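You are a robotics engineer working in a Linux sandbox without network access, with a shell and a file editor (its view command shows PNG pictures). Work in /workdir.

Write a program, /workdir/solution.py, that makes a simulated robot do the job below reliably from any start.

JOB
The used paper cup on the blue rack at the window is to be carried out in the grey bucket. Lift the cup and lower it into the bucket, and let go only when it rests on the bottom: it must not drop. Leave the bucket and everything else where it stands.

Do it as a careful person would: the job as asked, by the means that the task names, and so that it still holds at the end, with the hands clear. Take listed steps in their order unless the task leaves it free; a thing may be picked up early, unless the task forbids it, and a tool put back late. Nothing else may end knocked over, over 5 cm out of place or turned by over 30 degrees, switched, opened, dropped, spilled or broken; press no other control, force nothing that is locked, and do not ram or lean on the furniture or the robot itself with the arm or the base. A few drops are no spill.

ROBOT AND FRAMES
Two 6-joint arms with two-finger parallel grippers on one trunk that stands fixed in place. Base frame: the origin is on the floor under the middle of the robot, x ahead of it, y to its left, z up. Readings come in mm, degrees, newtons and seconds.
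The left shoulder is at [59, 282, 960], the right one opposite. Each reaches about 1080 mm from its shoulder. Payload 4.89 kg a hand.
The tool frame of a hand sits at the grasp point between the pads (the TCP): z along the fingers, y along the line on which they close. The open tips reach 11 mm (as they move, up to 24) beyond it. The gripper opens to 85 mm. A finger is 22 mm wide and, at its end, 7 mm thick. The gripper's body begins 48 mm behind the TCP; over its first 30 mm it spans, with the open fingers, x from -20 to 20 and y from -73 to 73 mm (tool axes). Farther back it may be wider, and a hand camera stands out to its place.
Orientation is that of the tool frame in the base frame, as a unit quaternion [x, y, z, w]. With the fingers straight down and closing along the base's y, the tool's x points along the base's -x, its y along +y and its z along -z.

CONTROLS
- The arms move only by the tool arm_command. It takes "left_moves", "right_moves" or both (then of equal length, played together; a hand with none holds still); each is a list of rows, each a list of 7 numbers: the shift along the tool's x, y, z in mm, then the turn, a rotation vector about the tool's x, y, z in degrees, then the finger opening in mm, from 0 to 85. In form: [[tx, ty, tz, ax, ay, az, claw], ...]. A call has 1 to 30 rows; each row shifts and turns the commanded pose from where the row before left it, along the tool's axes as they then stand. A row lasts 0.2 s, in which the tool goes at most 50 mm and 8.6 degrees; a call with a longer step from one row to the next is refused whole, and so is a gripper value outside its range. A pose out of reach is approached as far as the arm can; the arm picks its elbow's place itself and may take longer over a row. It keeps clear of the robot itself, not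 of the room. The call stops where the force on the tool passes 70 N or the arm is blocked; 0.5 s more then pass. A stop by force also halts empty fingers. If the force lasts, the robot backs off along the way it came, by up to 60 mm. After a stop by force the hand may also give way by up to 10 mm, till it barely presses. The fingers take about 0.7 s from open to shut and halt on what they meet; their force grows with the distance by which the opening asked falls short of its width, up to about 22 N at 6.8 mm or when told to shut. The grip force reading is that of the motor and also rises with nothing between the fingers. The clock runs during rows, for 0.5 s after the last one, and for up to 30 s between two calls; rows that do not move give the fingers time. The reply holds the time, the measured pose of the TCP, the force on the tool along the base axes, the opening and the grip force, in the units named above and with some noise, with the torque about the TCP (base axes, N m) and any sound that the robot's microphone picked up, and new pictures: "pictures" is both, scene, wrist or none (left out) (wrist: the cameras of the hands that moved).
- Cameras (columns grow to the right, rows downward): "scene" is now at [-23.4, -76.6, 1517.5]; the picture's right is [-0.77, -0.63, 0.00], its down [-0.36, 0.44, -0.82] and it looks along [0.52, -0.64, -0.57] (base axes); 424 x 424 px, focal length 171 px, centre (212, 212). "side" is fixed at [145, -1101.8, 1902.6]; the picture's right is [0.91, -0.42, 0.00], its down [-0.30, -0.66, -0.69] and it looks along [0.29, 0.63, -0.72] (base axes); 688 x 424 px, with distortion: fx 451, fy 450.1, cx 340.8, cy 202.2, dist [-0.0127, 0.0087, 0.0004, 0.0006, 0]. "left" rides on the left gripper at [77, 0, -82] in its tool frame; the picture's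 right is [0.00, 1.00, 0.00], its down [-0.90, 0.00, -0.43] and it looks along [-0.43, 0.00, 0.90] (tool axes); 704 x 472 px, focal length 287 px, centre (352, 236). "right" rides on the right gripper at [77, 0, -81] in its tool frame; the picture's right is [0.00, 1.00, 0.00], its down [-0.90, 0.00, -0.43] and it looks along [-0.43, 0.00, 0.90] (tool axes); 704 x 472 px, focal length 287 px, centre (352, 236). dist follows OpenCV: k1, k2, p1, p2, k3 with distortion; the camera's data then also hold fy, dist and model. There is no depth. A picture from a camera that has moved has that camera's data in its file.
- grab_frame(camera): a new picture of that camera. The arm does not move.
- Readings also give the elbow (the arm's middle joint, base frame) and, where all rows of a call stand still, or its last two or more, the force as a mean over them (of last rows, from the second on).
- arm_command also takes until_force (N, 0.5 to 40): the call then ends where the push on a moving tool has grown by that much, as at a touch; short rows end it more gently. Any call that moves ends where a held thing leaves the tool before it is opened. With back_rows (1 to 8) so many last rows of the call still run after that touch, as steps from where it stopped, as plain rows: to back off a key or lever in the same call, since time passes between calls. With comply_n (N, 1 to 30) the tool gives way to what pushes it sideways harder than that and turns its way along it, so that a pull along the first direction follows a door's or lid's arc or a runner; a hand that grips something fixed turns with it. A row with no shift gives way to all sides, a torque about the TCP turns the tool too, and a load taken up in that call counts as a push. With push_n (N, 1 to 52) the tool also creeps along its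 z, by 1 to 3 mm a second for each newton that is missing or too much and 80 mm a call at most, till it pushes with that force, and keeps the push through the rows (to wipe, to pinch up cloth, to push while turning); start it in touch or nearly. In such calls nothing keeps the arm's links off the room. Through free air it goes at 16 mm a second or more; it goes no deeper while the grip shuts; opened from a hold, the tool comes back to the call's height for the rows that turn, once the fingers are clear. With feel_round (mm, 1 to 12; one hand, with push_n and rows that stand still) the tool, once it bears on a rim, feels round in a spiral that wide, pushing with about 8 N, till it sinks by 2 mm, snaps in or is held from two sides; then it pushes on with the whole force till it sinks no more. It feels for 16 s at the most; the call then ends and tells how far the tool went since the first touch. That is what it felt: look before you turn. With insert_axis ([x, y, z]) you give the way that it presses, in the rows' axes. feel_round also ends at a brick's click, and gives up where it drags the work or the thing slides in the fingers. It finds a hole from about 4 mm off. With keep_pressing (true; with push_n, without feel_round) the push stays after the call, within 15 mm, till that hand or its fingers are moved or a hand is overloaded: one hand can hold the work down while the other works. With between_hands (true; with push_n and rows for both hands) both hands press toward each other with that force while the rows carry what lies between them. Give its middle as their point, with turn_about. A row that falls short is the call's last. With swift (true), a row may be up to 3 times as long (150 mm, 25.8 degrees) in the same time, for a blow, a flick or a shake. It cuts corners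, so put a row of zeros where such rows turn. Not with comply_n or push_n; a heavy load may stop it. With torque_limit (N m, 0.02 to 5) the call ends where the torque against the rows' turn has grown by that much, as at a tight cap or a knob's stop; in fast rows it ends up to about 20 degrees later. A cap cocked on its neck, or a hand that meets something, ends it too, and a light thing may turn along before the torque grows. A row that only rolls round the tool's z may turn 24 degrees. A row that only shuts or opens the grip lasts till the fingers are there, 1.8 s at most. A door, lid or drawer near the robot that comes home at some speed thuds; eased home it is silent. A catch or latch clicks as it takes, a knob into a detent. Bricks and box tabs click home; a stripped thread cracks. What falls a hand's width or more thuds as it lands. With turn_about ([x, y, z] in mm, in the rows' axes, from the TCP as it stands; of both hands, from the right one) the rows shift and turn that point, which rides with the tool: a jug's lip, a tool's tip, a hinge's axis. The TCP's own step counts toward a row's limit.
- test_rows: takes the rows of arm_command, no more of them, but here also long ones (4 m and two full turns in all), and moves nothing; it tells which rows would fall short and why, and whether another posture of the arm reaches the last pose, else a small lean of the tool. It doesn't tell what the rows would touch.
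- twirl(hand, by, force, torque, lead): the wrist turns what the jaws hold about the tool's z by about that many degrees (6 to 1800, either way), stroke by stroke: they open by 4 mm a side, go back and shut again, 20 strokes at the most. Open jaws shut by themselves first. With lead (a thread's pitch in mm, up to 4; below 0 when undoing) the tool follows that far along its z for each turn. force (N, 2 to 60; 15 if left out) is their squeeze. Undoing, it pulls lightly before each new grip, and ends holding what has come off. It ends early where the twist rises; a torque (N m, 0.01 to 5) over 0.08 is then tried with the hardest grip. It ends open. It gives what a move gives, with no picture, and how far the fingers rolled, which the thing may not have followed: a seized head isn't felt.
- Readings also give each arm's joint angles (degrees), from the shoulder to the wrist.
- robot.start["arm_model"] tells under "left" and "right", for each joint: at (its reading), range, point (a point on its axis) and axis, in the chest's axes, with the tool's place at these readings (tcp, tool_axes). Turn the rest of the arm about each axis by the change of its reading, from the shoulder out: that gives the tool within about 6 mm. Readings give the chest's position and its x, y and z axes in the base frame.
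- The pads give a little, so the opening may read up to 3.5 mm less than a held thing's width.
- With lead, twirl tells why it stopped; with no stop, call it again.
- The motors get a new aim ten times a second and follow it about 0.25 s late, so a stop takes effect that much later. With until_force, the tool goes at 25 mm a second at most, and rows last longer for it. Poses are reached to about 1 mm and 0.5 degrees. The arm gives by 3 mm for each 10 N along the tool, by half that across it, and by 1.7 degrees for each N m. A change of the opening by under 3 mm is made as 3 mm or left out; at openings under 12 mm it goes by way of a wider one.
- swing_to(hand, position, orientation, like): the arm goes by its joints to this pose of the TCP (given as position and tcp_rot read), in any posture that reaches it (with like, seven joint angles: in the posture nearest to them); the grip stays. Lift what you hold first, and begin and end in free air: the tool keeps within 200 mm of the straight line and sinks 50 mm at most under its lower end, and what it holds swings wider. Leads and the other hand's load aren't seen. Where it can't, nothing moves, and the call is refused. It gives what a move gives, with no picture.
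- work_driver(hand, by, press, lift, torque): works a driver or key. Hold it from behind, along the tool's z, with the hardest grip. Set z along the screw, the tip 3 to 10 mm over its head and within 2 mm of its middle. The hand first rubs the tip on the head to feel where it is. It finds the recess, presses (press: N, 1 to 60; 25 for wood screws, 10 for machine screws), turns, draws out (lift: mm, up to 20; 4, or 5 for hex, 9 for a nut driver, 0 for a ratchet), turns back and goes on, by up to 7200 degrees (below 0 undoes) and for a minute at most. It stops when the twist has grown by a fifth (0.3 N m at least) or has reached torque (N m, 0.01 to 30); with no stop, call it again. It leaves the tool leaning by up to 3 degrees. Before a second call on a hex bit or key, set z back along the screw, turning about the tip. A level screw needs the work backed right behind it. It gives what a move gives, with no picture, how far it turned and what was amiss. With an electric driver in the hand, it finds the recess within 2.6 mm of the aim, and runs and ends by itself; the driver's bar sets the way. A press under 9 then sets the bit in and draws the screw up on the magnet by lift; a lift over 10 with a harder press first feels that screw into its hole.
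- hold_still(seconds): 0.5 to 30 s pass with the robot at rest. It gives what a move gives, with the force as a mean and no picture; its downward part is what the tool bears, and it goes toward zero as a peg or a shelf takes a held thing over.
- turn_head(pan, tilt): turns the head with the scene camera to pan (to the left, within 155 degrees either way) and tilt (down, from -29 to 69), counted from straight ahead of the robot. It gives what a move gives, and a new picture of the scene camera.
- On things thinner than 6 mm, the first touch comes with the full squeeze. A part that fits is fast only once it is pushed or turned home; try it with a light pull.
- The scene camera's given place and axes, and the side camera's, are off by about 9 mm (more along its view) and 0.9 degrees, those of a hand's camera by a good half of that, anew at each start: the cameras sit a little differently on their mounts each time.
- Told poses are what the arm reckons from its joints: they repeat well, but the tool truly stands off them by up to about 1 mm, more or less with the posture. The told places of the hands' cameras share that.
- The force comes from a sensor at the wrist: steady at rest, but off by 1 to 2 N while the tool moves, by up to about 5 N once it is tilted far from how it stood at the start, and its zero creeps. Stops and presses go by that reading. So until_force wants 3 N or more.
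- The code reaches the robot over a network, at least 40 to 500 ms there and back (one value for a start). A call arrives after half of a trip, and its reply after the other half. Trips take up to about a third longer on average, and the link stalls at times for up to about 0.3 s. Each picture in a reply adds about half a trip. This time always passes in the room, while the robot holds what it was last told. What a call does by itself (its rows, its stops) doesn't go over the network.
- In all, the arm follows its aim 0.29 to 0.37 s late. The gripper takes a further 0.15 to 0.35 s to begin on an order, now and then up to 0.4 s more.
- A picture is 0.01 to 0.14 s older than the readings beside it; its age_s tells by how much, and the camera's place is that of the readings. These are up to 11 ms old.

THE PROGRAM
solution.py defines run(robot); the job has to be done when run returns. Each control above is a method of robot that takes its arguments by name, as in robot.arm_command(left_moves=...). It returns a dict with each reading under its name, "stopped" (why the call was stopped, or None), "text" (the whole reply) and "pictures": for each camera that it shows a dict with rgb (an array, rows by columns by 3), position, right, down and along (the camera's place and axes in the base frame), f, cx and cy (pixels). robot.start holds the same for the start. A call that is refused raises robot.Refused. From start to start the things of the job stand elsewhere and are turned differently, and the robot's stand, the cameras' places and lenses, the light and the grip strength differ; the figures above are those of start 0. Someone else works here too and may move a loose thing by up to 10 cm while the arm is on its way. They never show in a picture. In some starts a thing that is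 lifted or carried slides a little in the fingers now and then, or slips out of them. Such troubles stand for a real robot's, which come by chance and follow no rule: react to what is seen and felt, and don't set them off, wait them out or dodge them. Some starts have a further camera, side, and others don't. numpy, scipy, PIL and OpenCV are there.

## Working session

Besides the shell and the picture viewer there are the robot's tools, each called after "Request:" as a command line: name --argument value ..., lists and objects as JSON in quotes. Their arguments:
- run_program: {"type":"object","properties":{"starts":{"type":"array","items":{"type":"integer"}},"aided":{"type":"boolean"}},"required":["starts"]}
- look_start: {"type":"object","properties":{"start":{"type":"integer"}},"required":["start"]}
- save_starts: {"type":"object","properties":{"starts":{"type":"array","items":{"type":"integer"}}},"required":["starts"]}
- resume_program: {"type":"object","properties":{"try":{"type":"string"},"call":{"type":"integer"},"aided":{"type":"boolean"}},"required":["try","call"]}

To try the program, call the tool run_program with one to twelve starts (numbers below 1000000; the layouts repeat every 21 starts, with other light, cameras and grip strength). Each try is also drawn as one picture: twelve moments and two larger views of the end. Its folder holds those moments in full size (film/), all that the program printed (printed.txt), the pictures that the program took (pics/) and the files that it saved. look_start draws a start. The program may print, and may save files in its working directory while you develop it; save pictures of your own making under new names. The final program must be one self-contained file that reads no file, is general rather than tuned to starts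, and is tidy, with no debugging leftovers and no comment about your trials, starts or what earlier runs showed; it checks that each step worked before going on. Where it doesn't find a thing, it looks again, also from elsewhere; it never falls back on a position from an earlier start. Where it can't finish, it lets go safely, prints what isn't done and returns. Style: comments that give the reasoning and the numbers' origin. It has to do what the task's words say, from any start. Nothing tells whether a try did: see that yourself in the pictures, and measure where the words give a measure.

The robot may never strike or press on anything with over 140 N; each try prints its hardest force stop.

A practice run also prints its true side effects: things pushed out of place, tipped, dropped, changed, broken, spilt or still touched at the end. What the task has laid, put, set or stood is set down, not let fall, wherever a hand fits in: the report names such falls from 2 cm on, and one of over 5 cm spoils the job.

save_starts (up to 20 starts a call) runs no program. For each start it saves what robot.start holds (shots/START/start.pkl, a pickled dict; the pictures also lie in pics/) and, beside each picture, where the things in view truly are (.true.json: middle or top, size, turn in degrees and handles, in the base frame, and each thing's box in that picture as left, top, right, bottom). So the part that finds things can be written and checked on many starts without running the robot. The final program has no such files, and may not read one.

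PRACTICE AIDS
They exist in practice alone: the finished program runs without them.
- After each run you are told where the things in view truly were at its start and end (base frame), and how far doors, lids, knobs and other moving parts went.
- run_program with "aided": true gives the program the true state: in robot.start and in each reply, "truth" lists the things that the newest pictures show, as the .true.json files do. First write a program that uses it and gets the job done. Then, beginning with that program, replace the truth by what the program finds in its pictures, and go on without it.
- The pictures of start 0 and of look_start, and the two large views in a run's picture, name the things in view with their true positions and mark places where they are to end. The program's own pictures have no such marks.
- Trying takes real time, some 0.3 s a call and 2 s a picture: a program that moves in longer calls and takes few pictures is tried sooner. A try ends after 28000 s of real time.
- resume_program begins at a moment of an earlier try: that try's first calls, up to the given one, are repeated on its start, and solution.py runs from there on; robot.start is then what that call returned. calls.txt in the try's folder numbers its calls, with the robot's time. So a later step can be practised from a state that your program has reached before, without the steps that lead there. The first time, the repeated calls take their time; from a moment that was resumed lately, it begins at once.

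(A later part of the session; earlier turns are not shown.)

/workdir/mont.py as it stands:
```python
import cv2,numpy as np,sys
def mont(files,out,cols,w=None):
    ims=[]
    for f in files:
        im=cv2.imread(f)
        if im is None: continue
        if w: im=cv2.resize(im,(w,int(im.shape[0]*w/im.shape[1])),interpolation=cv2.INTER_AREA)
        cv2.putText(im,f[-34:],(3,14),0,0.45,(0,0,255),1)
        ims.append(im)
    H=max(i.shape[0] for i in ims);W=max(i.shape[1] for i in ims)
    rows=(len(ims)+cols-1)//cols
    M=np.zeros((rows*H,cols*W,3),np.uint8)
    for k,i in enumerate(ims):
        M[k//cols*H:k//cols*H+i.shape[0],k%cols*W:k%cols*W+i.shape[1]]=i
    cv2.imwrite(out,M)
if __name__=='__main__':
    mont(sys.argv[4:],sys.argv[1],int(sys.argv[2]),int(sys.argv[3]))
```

View /tmp/a.jpg

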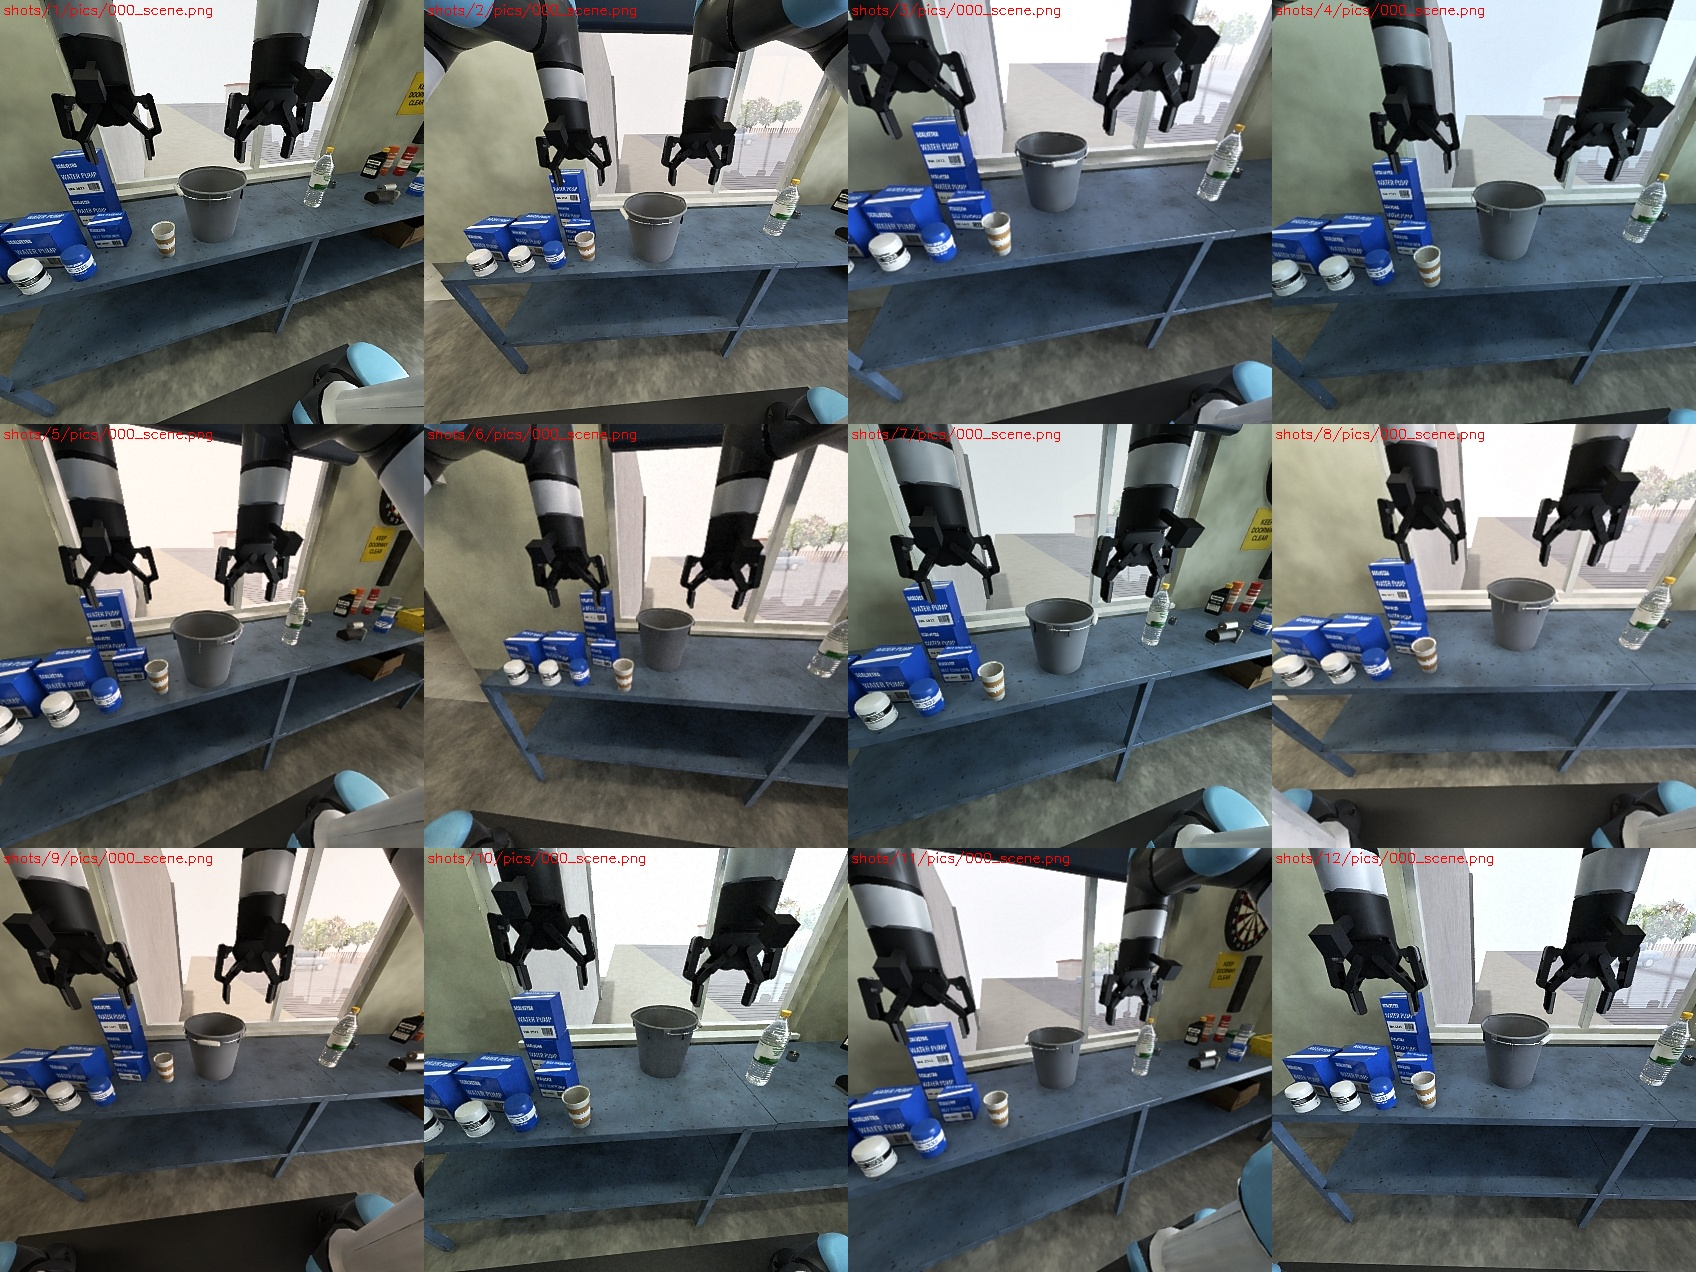

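View /tmp/b.jpg

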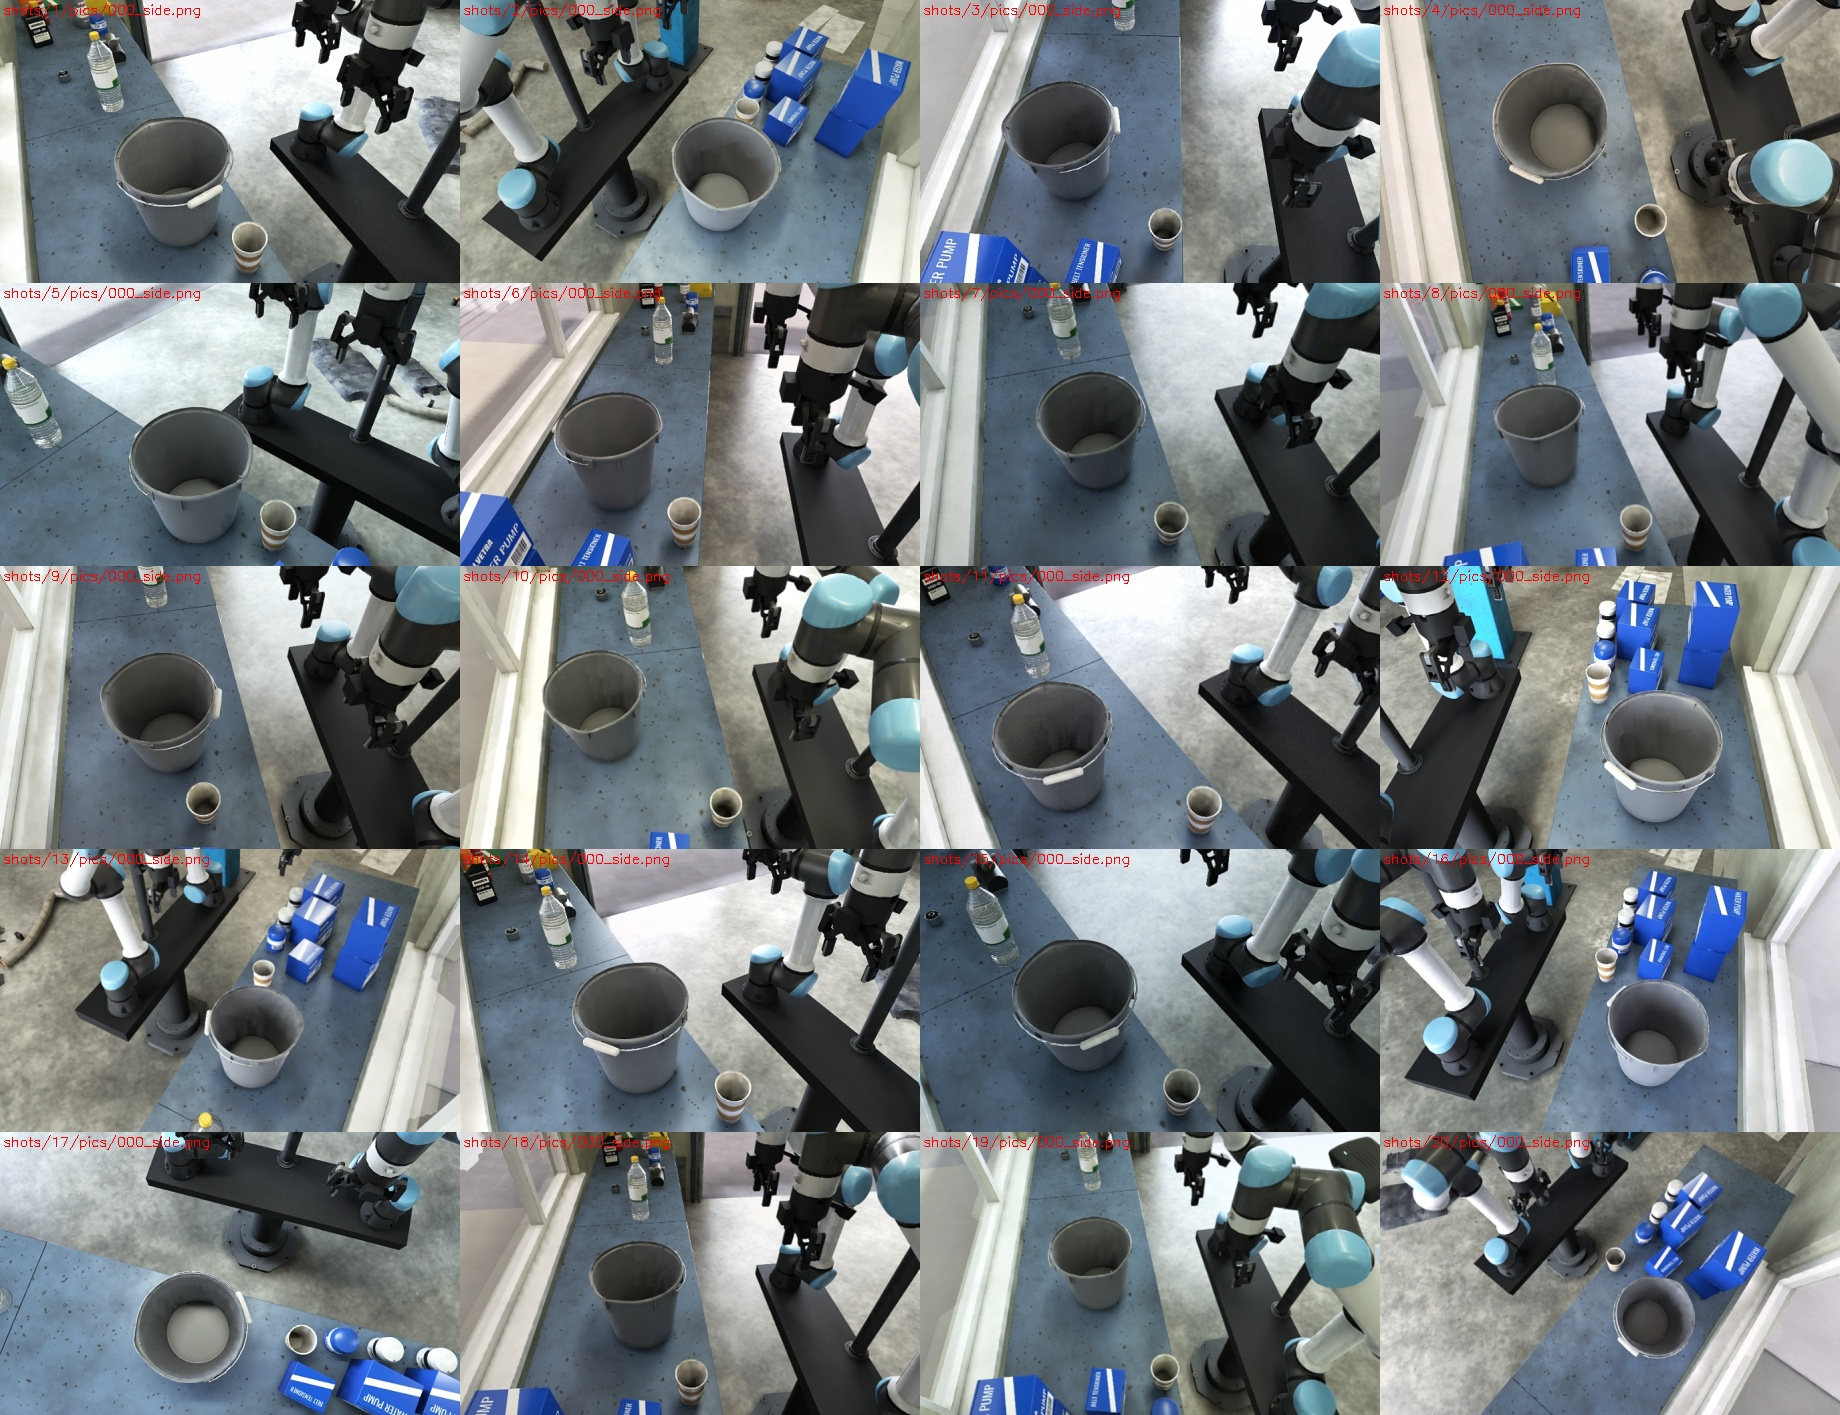

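View /tmp/c.jpg

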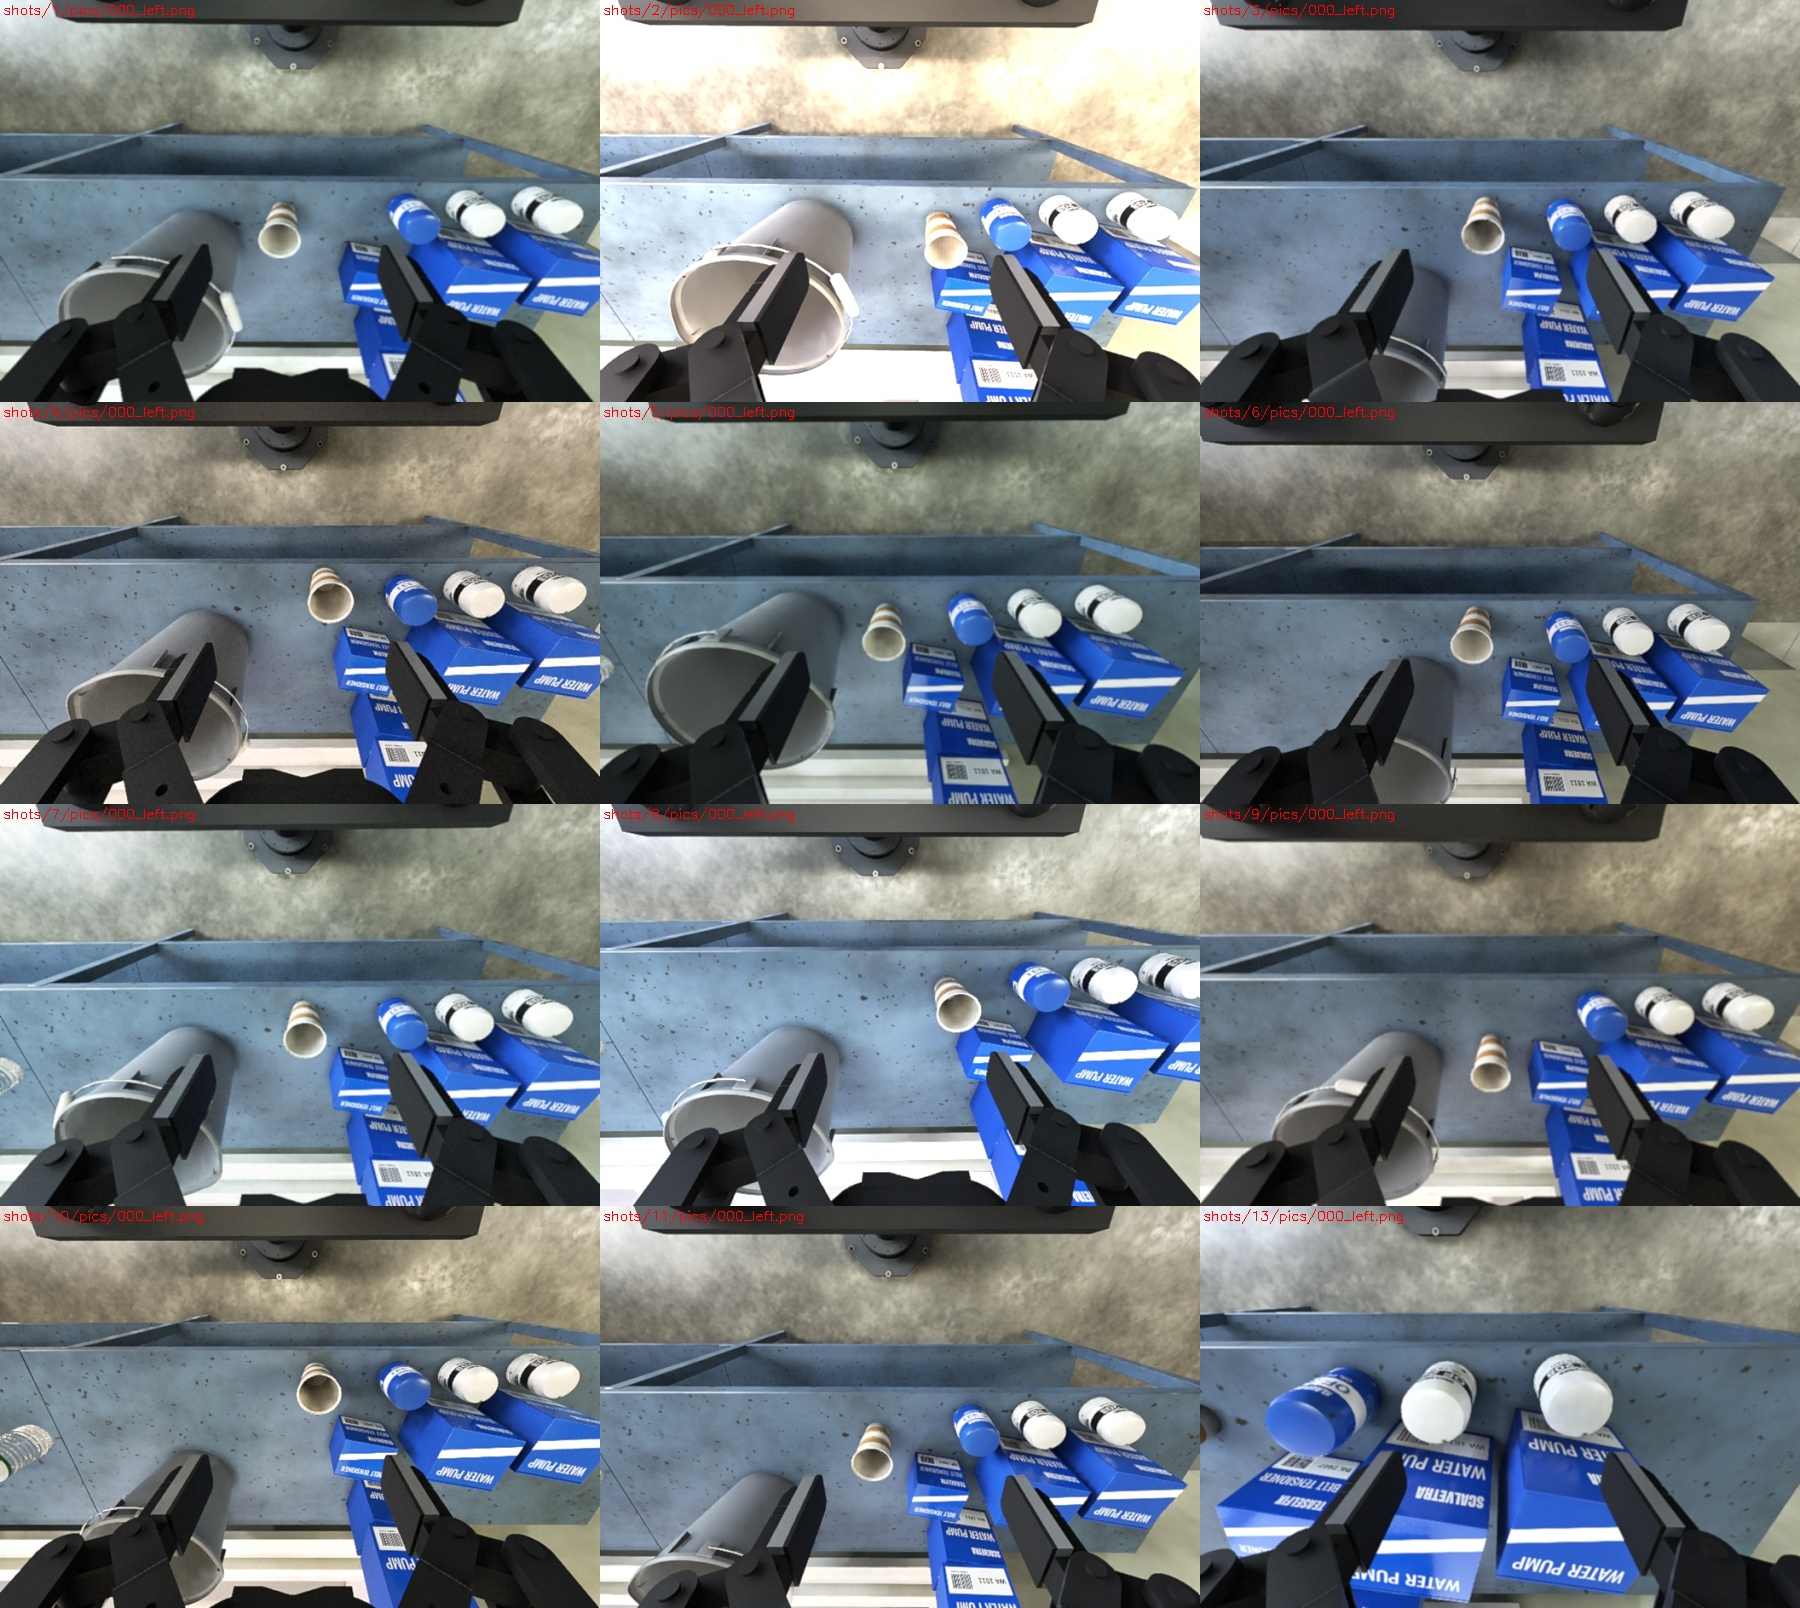

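```bash
cd /workdir; cat > cams.py <<'E'
import pickle,numpy as np
from scipy.spatial.transform import Rotation as Rot
for s in range(0,40,2):
    d=pickle.load(open(f'shots/{s}/start.pkl','rb'))
    o=[]
    for h in('left','right'):
        c=d['pictures'][h];R=Rot.from_quat(d[h+'_tcp_rot']).as_matrix()
        o.append((np.round(R.T@(c['position']-d[h+'_position']),1),np.round(R.T@c['along'],2),c['f'],c['rgb'].shape[:2],'dist' in c))
    c=d['pictures']['scene']
    print(s,*o[0],*o[1],'|',c['f'],c['rgb'].shape[:2],c['position'],'dist' in c, np.round(Rot.from_quat(d['right_tcp_rot']).as_euler('zyx',degrees=True)))
E
python3 cams.py; mkdir -p dev; cat > dev/lib0.py <<'E'
import numpy as np, pickle
from scipy.spatial.transform import Rotation as Rot
UP=np.array([0,0,1.])
def unit(v): return np.asarray(v,float)/np.linalg.norm(v)
def frame(z,x):
    z=unit(z); x=unit(x-z*np.dot(x,z)); return np.column_stack([x,np.cross(z,x),z])
def rot(axis,deg): return Rot.from_rotvec(unit(axis)*np.radians(deg)).as_matrix()
def down(yaw,pitch=0):
    # camera toward -heading
    return rot(UP,yaw)@np.diag([-1.,1,-1])@rot([0,1,0],-pitch)
class B:
    def __init__(s,robot):
        s.r=robot; s.last=robot.start; s.op={'left':85,'right':85}; s.log=[]
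    def pose(s,h): return np.array(s.last[h+'_position'],float),Rot.from_quat(s.last[h+'_tcp_rot']).as_matrix()
    def rows(s,h,p,R,step=40,turn=7):
        p0,R0=s.pose(h); rv=Rot.from_matrix(R0.T@R).as_rotvec()
        n=int(max(1,np.ceil(np.linalg.norm(p-p0)/step),np.ceil(np.degrees(np.linalg.norm(rv))/turn)))
        out=[]
        for i in range(n):
            Ri=R0@Rot.from_rotvec(rv*i/n).as_matrix()
            out.append([*map(float,Ri.T@(p-p0)/n),*map(float,np.degrees(rv)/n),s.op[h]])
        return out
    def cmd(s,h,rows,**k):
        for i in range(0,len(rows),30):
            s.last=s.r.arm_command(**{h+'_moves':rows[i:i+30]},**k)
        s.show(h); return s.last
    def show(s,h):
        l=s.last
        print(round(l['clock'],1),h,l[h+'_position'],'F',l[h+'_ft_force'],'T',l[h+'_ft_torque'],'w',l[h+'_gripper_width'],l[h+'_gripper_force'],'stop',l['stopped'])
    def go(s,h,p,R,step=40,turn=7,**k):
        p=np.array(p,float)
        s.cmd(h,s.rows(h,p,R,step,turn),**k)
        p1,R1=s.pose(h); print('    err',np.round(p1-p,1),round(np.degrees(Rot.from_matrix(R1.T@R).magnitude()),2))
    def grip(s,h,w):
        s.op[h]=w; return s.cmd(h,[[0,0,0,0,0,0,w]])
    def snap(s,cam,tag=''):
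        r=s.r.grab_frame(camera=cam); s.log.append((tag,cam,r['pictures'][cam],{k:v for k,v in s.last.items() if k!='pictures'},r.get('truth')))
        if r.get('truth'): print('   ',tag,[(t['name'],t['centre'],t.get('yaw'),t.get('tilt')) for t in r['truth'] if t['name'] in('paper cup','bucket')])
        return r
    def save(s): pickle.dump(s.log,open('log.pkl','wb'))
def thing(r,n):
    t=r['truth']; t=t['things'] if isinstance(t,dict) else t
    return [x for x in t if x['name']==n][0]
E
cat > dev/e1.py <<'E'
def run(robot):
    b=B(robot); print(robot.start['truth'])
    c=np.array(thing(robot.start,'paper cup')['centre']); k=np.array(thing(robot.start,'bucket')['centre'])
    b.go('left',[330,420,1420],down(0))
    b.go('right',[c[0]-40,c[1],1300],down(0)); b.snap('right','a')
    b.go('right',[c[0]+40,c[1],1200],down(0)); b.snap('right','b')
    b.go('right',[c[0]-110,c[1],1130],down(0,30)); b.snap('right','c')
    b.go('left',[c[0]-70,c[1]+230,1200],rot(UP,-60)@down(0,40)); b.snap('left','d')
    b.grip('right',40)
    R=down(0)@rot([1,0,0],0)
    b.go('right',[c[0],c[1]+38,1160],R); b.snap('right','e')
    b.go('right',[c[0],c[1]+38,1090],R,until_force=4); print(b.last['text']); b.snap('right','f');b.snap('left','f')
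    b.grip('right',0); b.snap('right','g');b.snap('left','g')
    b.go('right',[c[0],c[1]+38,1150],R); b.snap('right','h');b.snap('left','h')
    robot.hold_still(seconds=3); b.snap('right','i')
    b.go('right',[c[0],c[1]+38,1070],R,step=5,until_force=3); print(b.last['text']); b.snap('right','j');b.snap('left','j')
    b.grip('right',40); b.snap('right','k')
    b.go('right',[c[0],c[1]+38,1200],R)
    b.go('right',[c[0]-100,c[1],1330],down(0,20))
    b.go('right',[k[0]+20,k[1],1330],down(0,10)); b.snap('right','l')
    b.save()
E
cat dev/lib0.py dev/e1.py > solution.py
```

```text
0 [ 76.5   0.9 -81.3] [-0.43  0.    0.9 ] 287.4 (472, 704) False [ 77.3   0.3 -80.8] [-0.43  0.    0.9 ] 287.4 (472, 704) False | 170.7 (424, 424) [ -23.4  -76.6 1517.5] False [ 180.    0. -180.]
2 [ 77.4   0.  -81.6] [-0.43  0.    0.9 ] 287.4 (472, 704) False [ 77.2  -0.2 -80.7] [-0.43  0.    0.9 ] 287.4 (472, 704) False | 159.3 (424, 424) [  16.2   -7.2 1528.9] False [-180.    0. -180.]
4 [ 77.5  -0.2 -81.2] [-0.43  0.    0.9 ] 287.4 (472, 704) False [ 76.8  -0.1 -80.8] [-0.43  0.    0.9 ] 287.4 (472, 704) False | 186.9 (424, 424) [  15.6   -8.3 1526.6] False [ 180.    0. -180.]
6 [ 76.7   0.4 -81.4] [-0.43  0.    0.9 ] 287.4 (472, 704) False [ 77.    0.2 -80.9] [-0.43  0.    0.9 ] 287.4 (472, 704) False | 163.3 (424, 424) [  16.1    9.6 1529.1] False [ 180.    0. -180.]
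8 [ 76.7   0.1 -79.1] [-0.43 -0.    0.9 ] 287.4 (472, 704) False [ 76.9  -0.4 -80.7] [-0.43 -0.    0.9 ] 287.4 (472, 704) False | 174.7 (424, 424) [ 1.110e+01 -1.000e+00  1.513e+03] False [ 180.    0. -180.]
10 [ 76.4  -0.5 -81.3] [-0.43  0.    0.9 ] 287.4 (472, 704) False [ 76.8  -0.1 -80.9] [-0.43  0.    0.9 ] 287.4 (472, 704) False | 190.8 (424, 424) [  13.3   -8.6 1519.4] False [ 180.    0. -180.]
12 [ 77.9  -0.5 -81.5] [-0.43  0.    0.9 ] 287.4 (472, 704) False [ 76.9  -0.2 -80.6] [-0.43 -0.    0.9 ] 287.4 (472, 704) False | 194.2 (424, 424) [  15.     2.8 1523.6] False [ 180.    0. -180.]
14 [ 75.8   0.  -81.7] [-0.43 -0.    0.9 ] 287.4 (472, 704) False [ 77.    0.3 -80.7] [-0.43 -0.    0.9 ] 287.4 (472, 704) False | 216.1 (424, 424) [   8.3  -29.8 1517.5] False [ 180.    0. -180.]
16 [ 76.8   0.9 -81.5] [-0.43 -0.    0.9 ] 287.4 (472, 704) False [ 77.3  -0.1 -80.9] [-0.43 -0.    0.9 ] 287.4 (472, 704) False | 191.4 (424, 424) [  10.1  -20.2 1515.7] False [ 180.    0. -180.]
18 [ 76.5   0.1 -81.2] [-0.43  0.    0.9 ] 287.4 (472, 704) False [ 77.    0.2 -80.6] [-0.43  0.    0.9 ] 287.4 (472, 704) False | 218.4 (424, 424) [  17.2   -2.9 1531.9] False [ 180.    0. -180.]
20 [ 77.3   0.8 -81.2] [-0.43  0.    0.9 ] 287.4 (472, 704) False [ 77.2   0.1 -80.7] [-0.43  0.    0.9 ] 287.4 (472, 704) False | 208.8 (424, 424) [   4.6  -43.5 1522.2] False [ 180.    0. -180.]
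22 [ 77.4  -0.2 -81.4] [-0.43  0.    0.9 ] 287.4 (472, 704) False [ 77.   -0.4 -80.8] [-0.43 -0.    0.9 ] 287.4 (472, 704) False | 188.3 (424, 424) [   9.3  -36.9 1527.8] False [ 180.   -0. -180.]
24 [ 77.9  -0.7 -81.6] [-0.43 -0.    0.9 ] 287.4 (472, 704) False [ 76.8   0.  -80.6] [-0.43 -0.    0.9 ] 287.4 (472, 704) False | 173.1 (424, 424) [   9.7  -10.  1511.2] False [ 180.    0. -180.]
26 [ 77.6   0.2 -81.5] [-0.43  0.    0.9 ] 287.4 (472, 704) False [ 76.9  -0.2 -80.9] [-0.43  0.    0.9 ] 287.4 (472, 704) False | 188.8 (424, 424) [   5.7  -26.  1509.2] False [ 180.    0. -180.]
28 [ 76.4   0.8 -81.5] [-0.43  0.    0.9 ] 287.4 (472, 704) False [ 77.1   0.3 -80.4] [-0.43 -0.    0.9 ] 287.4 (472, 704) False | 171.5 (424, 424) [   8.4  -17.1 1510.4] False [ 180.    0. -180.]
30 [ 77.5  -0.1 -81.2] [-0.43  0.    0.9 ] 287.4 (472, 704) False [ 76.8  -0.3 -80.6] [-0.43  0.    0.9 ] 287.4 (472, 704) False | 217.4 (424, 424) [  14.6   -3.9 1522.4] False [ 180.   -0. -180.]
32 [ 77.7   0.2 -81.2] [-0.43 -0.    0.9 ] 287.4 (472, 704) False [ 77.   -0.5 -80.8] [-0.43 -0.    0.9 ] 287.4 (472, 704) False | 171.5 (424, 424) [   9.3  -19.  1513.4] False [ 180.    0. -180.]
34 [ 76.1   0.1 -81.5] [-0.43  0.    0.9 ] 287.4 (472, 704) False [ 76.9   0.1 -81.1] [-0.43  0.    0.9 ] 287.4 (472, 704) False | 199.4 (424, 424) [   4.   -42.5 1519.1] False [ 180.    0. -180.]
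36 [ 75.9  -0.5 -81.3] [-0.43  0.    0.9 ] 287.4 (472, 704) False [ 76.4   0.3 -80.6] [-0.43 -0.    0.9 ] 287.4 (472, 704) False | 214.5 (424, 424) [  10.1  -35.7 1528.9] False [ 180.    0. -180.]
38 [ 76.7   0.7 -81.5] [-0.43  0.    0.9 ] 287.4 (472, 704) False [ 77.    0.3 -80.9] [-0.43 -0.    0.9 ] 287.4 (472, 704) False | 191.9 (424, 424) [   8.7  -17.  1510.9] False [-180.    0. -180.]
```

Request:
run_program --starts '[1]' --aided true

```text
start 1: the program ran to its end; ended at 46 s after 32 calls; force stops 0; side effects: none; picture: runs/003_start1/film.png
truly, at the start (base frame, mm): paper cup middle [593.0, -9.0, 1036.0], turned 176.0 degrees; bucket middle [691.0, -230.0, 1102.0], turned -171.0 degrees; bucket handle middle [670.0, -99.0, 1208.0], turned to 93.0 degrees (shut 93.0, open -93.0)
truly, at the end (base frame, mm): paper cup middle [592.0, 9.0, 1036.0], turned 176.0 degrees; bucket middle [691.0, -230.0, 1102.0], turned -171.0 degrees; bucket handle middle [670.0, -99.0, 1208.0], turned to 93.0 degrees (shut 93.0, open -93.0); oil filter middle [580.0, 290.0, 1024.0], turned -90.0 degrees; belt tensioner box middle [740.0, 209.0, 1030.0], turned -102.0 degrees; oil filter middle [570.0, 433.0, 1018.0], turned -90.0 degrees; water pump box middle [700.0, 409.0, 1055.0], turned -102.0 degrees; water pump box middle [940.0, 291.0, 1225.0], turned -93.0 degrees; water pump box middle [680.0, 588.0, 1055.0], turned -102.0 degrees; water pump box middle [940.0, 291.0, 1055.0], turned -102.0 degrees
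truly, parts that move: bucket handle turns from 93 (shut) to -93 (open) degrees: 93 at the start, 93 to 93 on the way, 93 at the end
0.02] w 5.9 41.8 stop None
    err [ 1.1 -0.1 -4.7] 0.95
    h [('paper cup', [594.0, 0.0, 1088.0], 176.0, 8), ('bucket', [691.0, -230.0, 1102.0], -171.0, 0)]
    h [('paper cup', [594.0, 0.0, 1088.0], 176.0, 8), ('bucket', [691.0, -230.0, 1102.0], -171.0, 0)]
    i [('paper cup', [594.0, 0.0, 1088.0], 176.0, 8), ('bucket', [691.0, -230.0, 1102.0], -171.0, 0)]
36.0 right [592.8, 29.7, 1096.1] F [-0.1, 0.6, 0.1] T [-0.05, 0.0, -0.01] w 5.9 41.9 stop stopped in row 13 (right hand): the force on the tool changed by as much as was asked; the commanded pose now lies on the row's line, as far along as the tool got
    err [-0.2  0.7 26.1] 0.62
clock: 36.0
left_position: [523.9, 222.1, 1199.5]
left_tcp_rot: [0.469, 0.815, -0.167, 0.295]
left_ft_force: [0.8, 1.4, -1.7]
left_ft_torque: [-0.31, -0.01, -0.14]
left_gripper_width: 85.1
left_gripper_force: 0.0
left_joint angles: [-10.5, -16.6, 0.0, 107.9, 107.3, 53.1, -64.9]
left_elbow: [-57.9, 391.0, 1366.9]
right_position: [592.8, 29.7, 1096.1]
right_tcp_rot: [0.004, 1.0, 0.002, -0.003]
right_ft_force: [-0.1, 0.6, 0.1]
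right_ft_torque: [-0.05, 0.0, -0.01]
right_gripper_width: 5.9
right_gripper_force: 41.9
right_joint angles: [28.9, 26.9, 0.0, 63.2, 90.0, 89.6, 29.4]
right_elbow: [225.0, -321.0, 1339.0]
right joints allow a turn about the tool's z of: [140.0, -200.0]
chest position: [-0.0, 0.1, 960.0]
chest axes: [[1.0, 0.0, 0.0], [0.0, 1.0, 0.0], [0.0, 0.0, 1.0]]
head pan, tilt: [-16.1, 32.5]
stopped in row 13 (right hand): the force on the tool changed by as much as was asked; the commanded pose now lies on the row's line, as far along as the tool got
    j [('paper cup', [592.0, 0.0, 1039.0], 175.0, 7), ('bucket', [691.0, -230.0, 1102.0], -171.0, 0)]
    j [('paper cup', [592.0, 0.0, 1039.0], 175.0, 7), ('bucket', [691.0, -230.0, 1102.0], -171.0, 0)]
38.6 right [592.7, 29.8, 1096.1] F [0.2, 0.6, 0.2] T [-0.07, 0.03, -0.01] w 40.0 0.0 stop None
    k [('paper cup', [592.0, 8.0, 1036.0], 175.0, 0), ('bucket', [691.0, -230.0, 1102.0], -171.0, 0)]
40.5 right [593.4, 29.0, 1199.6] F [0.2, 0.1, -0.5] T [-0.02, 0.03, -0.01] w 40.0 0.1 stop None
    err [ 0.4  0.  -0.4] 0.28
42.5 right [493.5, -9.8, 1329.8] F [0.4, 0.4, -1.5] T [0.0, -0.02, -0.01] w 40.0 0.0 stop None
    err [ 0.5 -0.8 -0.2] 0.17
45.1 right [709.9, -229.8, 1330.1] F [0.0, 1.4, -0.5] T [-0.2, -0.03, -0.02] w 40.0 0.0 stop None
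    err [-1.1  0.2  0.1] 0.27
    l [('paper cup', [592.0, 9.0, 1036.0], 176.0, 0), ('bucket', [691.0, -230.0, 1102.0], -171.0, 0)]
```

```bash
cd /workdir; ls runs/003_start1 runs/003_start1/pics; head -50 runs/003_start1/printed.txt | cut -c1-260; python3 mont.py /tmp/a.jpg 3 600 runs/003_start1/pics/0*.png
```

```text
runs/003_start1:
calls.txt
film
film.png
log.pkl
pics
printed.txt
solution.py

runs/003_start1/pics:
000_left.json
000_left.png
000_right.json
000_right.png
000_scene.json
000_scene.png
000_side.json
000_side.png
004_right.json
004_right.png
006_right.json
006_right.png
008_right.json
008_right.png
011_left.json
011_left.png
015_right.json
015_right.png
018_right.json
018_right.png
019_left.json
019_left.png
021_right.json
021_right.png
022_left.json
022_left.png
025_right.json
025_right.png
026_left.json
026_left.png
028_right.json
028_right.png
031_right.json
031_right.png
032_left.json
032_left.png
034_right.json
034_right.png
039_right.json
039_right.png
[{'name': 'paper cup', 'centre': [593.0, -9.0, 1036.0], 'size': [85.0, 83.0, 132.0], 'yaw': 176.0, 'tilt': 0, 'foot_top_z': [970.0, 1102.0]}, {'name': 'bucket', 'centre': [691.0, -230.0, 1102.0], 'size': [280.0, 276.0, 265.0], 'yaw': -171.0, 'tilt': 0, 'foot_t
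3.0 left [330.2, 420.3, 1420.2] F [0.8, 1.2, 0.9] T [-0.17, 0.1, -0.01] w 85.1 0.1 stop None
    err [0.2 0.3 0.2] 0.36
5.8 right [552.6, -9.2, 1299.8] F [-0.1, -0.2, -0.4] T [0.05, -0.04, -0.01] w 85.1 0.0 stop None
    err [-0.4 -0.2 -0.2] 0.16
    a [('paper cup', [593.0, -9.0, 1036.0], 176.0, 0), ('bucket', [691.0, -230.0, 1102.0], -171.0, 0)]
8.2 right [632.8, -8.3, 1200.0] F [-0.1, 0.1, -0.1] T [-0.01, -0.01, -0.01] w 85.1 0.1 stop None
    err [-0.2  0.7  0. ] 0.0
    b [('paper cup', [593.0, -9.0, 1036.0], 176.0, 0), ('bucket', [691.0, -230.0, 1102.0], -171.0, 0)]
10.6 right [483.4, -9.6, 1129.5] F [0.1, 1.2, -1.4] T [-0.08, -0.11, -0.04] w 85.1 0.1 stop None
    err [ 0.4 -0.6 -0.5] 0.17
    c [('paper cup', [593.0, -9.0, 1036.0], 176.0, 0), ('bucket', [691.0, -230.0, 1102.0], -171.0, 0)]
14.2 left [523.7, 221.8, 1199.5] F [0.1, 0.9, -1.2] T [-0.2, -0.07, -0.04] w 85.1 0.0 stop None
    err [ 0.7  0.8 -0.5] 0.55
    d [('paper cup', [593.0, -9.0, 1036.0], 176.0, 0), ('bucket', [691.0, -230.0, 1102.0], -171.0, 0)]
16.3 right [483.4, -9.6, 1129.5] F [-0.1, 1.1, -1.5] T [-0.08, -0.15, -0.04] w 40.0 0.0 stop None
18.3 right [592.9, 30.0, 1160.5] F [0.3, 0.0, -0.4] T [-0.01, 0.03, 0.0] w 40.0 0.0 stop None
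    err [-0.1  1.   0.5] 0.2
    e [('paper cup', [593.0, -9.0, 1036.0], 176.0, 0), ('bucket', [691.0, -230.0, 1102.0], -171.0, 0)]
22.5 right [592.6, 28.0, 1090.0] F [0.3, 0.6, -0.1] T [-0.09, 0.02, 0.0] w 40.0 0.1 stop None
    err [-0.4 -1.   0. ] 0.16
clock: 22.5
left_position: [523.9, 222.1, 1199.5]
left_tcp_rot: [0.469, 0.815, -0.167, 0.295]
left_ft_force: [0.1, 1.0, -1.0]
left_ft_torque: [-0.19, -0.06, -0.06]
left_gripper_width: 85.1
left_gripper_force: 0.0
left_joint angles: [-10.5, -16.6, 0.0, 107.9, 107.3, 53.1, -64.9]
left_elbow: [-57.9, 391.0, 1366.9]
right_position: [592.6, 28.0, 1090.0]
right_tcp_rot: [0.0, 1.0, 0.001, 0.001]
right_ft_force: [0.3, 0.6, -0.1]
right_ft_torque: [-0.09, 0.02, 0.0]
right_gripper_width: 40.0
right_gripper_force: 0.1
right_joint angles: [29.0, 26.6, 0.0, 64.6, 91.3, 90.0, 28.9]
right_elbow: [223.0, -322.0, 1339.9]
right joints allow a turn about the tool's z of: [140.0, -200.0]
chest position: [-0.0, 0.1, 960.0]
chest axes: [[1.0, 0.0, 0.0], [0.0, 1.0, 0.0], [0.0, 0.0, 1.0]]
head pan, tilt: [-16.1, 32.5]
    f [('paper cup', [593.0, -9.0, 1036.0], 176.0, 0), ('bucket', [691.0, -230.0, 1102.0], -171.0, 0)]
    f [('paper cup', [593.0, -9.0, 1036.0], 176.0, 0), ('bucket', [691.0, -230.0, 1102.0], -171.0, 0)]
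25.4 right [592.4, 27.4, 1094.1] F [-0.5, -0.1, 8.7] T [-0.59, 0.05, -0.03] w 5.9 41.7 stop None
    g [('paper cup', [593.0, -4.0, 1038.0], 176.0, 6), ('bucket', [691.0, -230.0, 1102.0], -171.0, 0)]
    g [('paper cup', [593.0, -4.0, 1038.0], 176.0, 6), ('bucket', [691.0, -230.0, 1102.0], -171.0, 0)]
27.6 right [594.1, 28.9, 1145.3] F [0.0, 0.3, -0.5] T [-0.04, 0.0, -0.02] w 5.9 41.8 stop None
    err [ 1.1 -0.1 -4.7] 0.95
    h [('paper cup', [594.0, 0.0, 1088.0], 176.0, 8), ('bucket', [691.0, -230.0, 1102.0], -171.0, 0)]
```

View /tmp/a.jpg

```text
read_image /tmp/a.jpg failed: ret.returncode=1, ret.stderr=b'convert: the picture is 1800x4200 pixels; each side may be at most 4096\n'
```

```bash
cd /workdir; python3 mont.py /tmp/a.jpg 3 600 runs/003_start1/pics/{004,006,008,011,018,019,021,022,025,026,034,039}*.png
```

```text
(no output)
```

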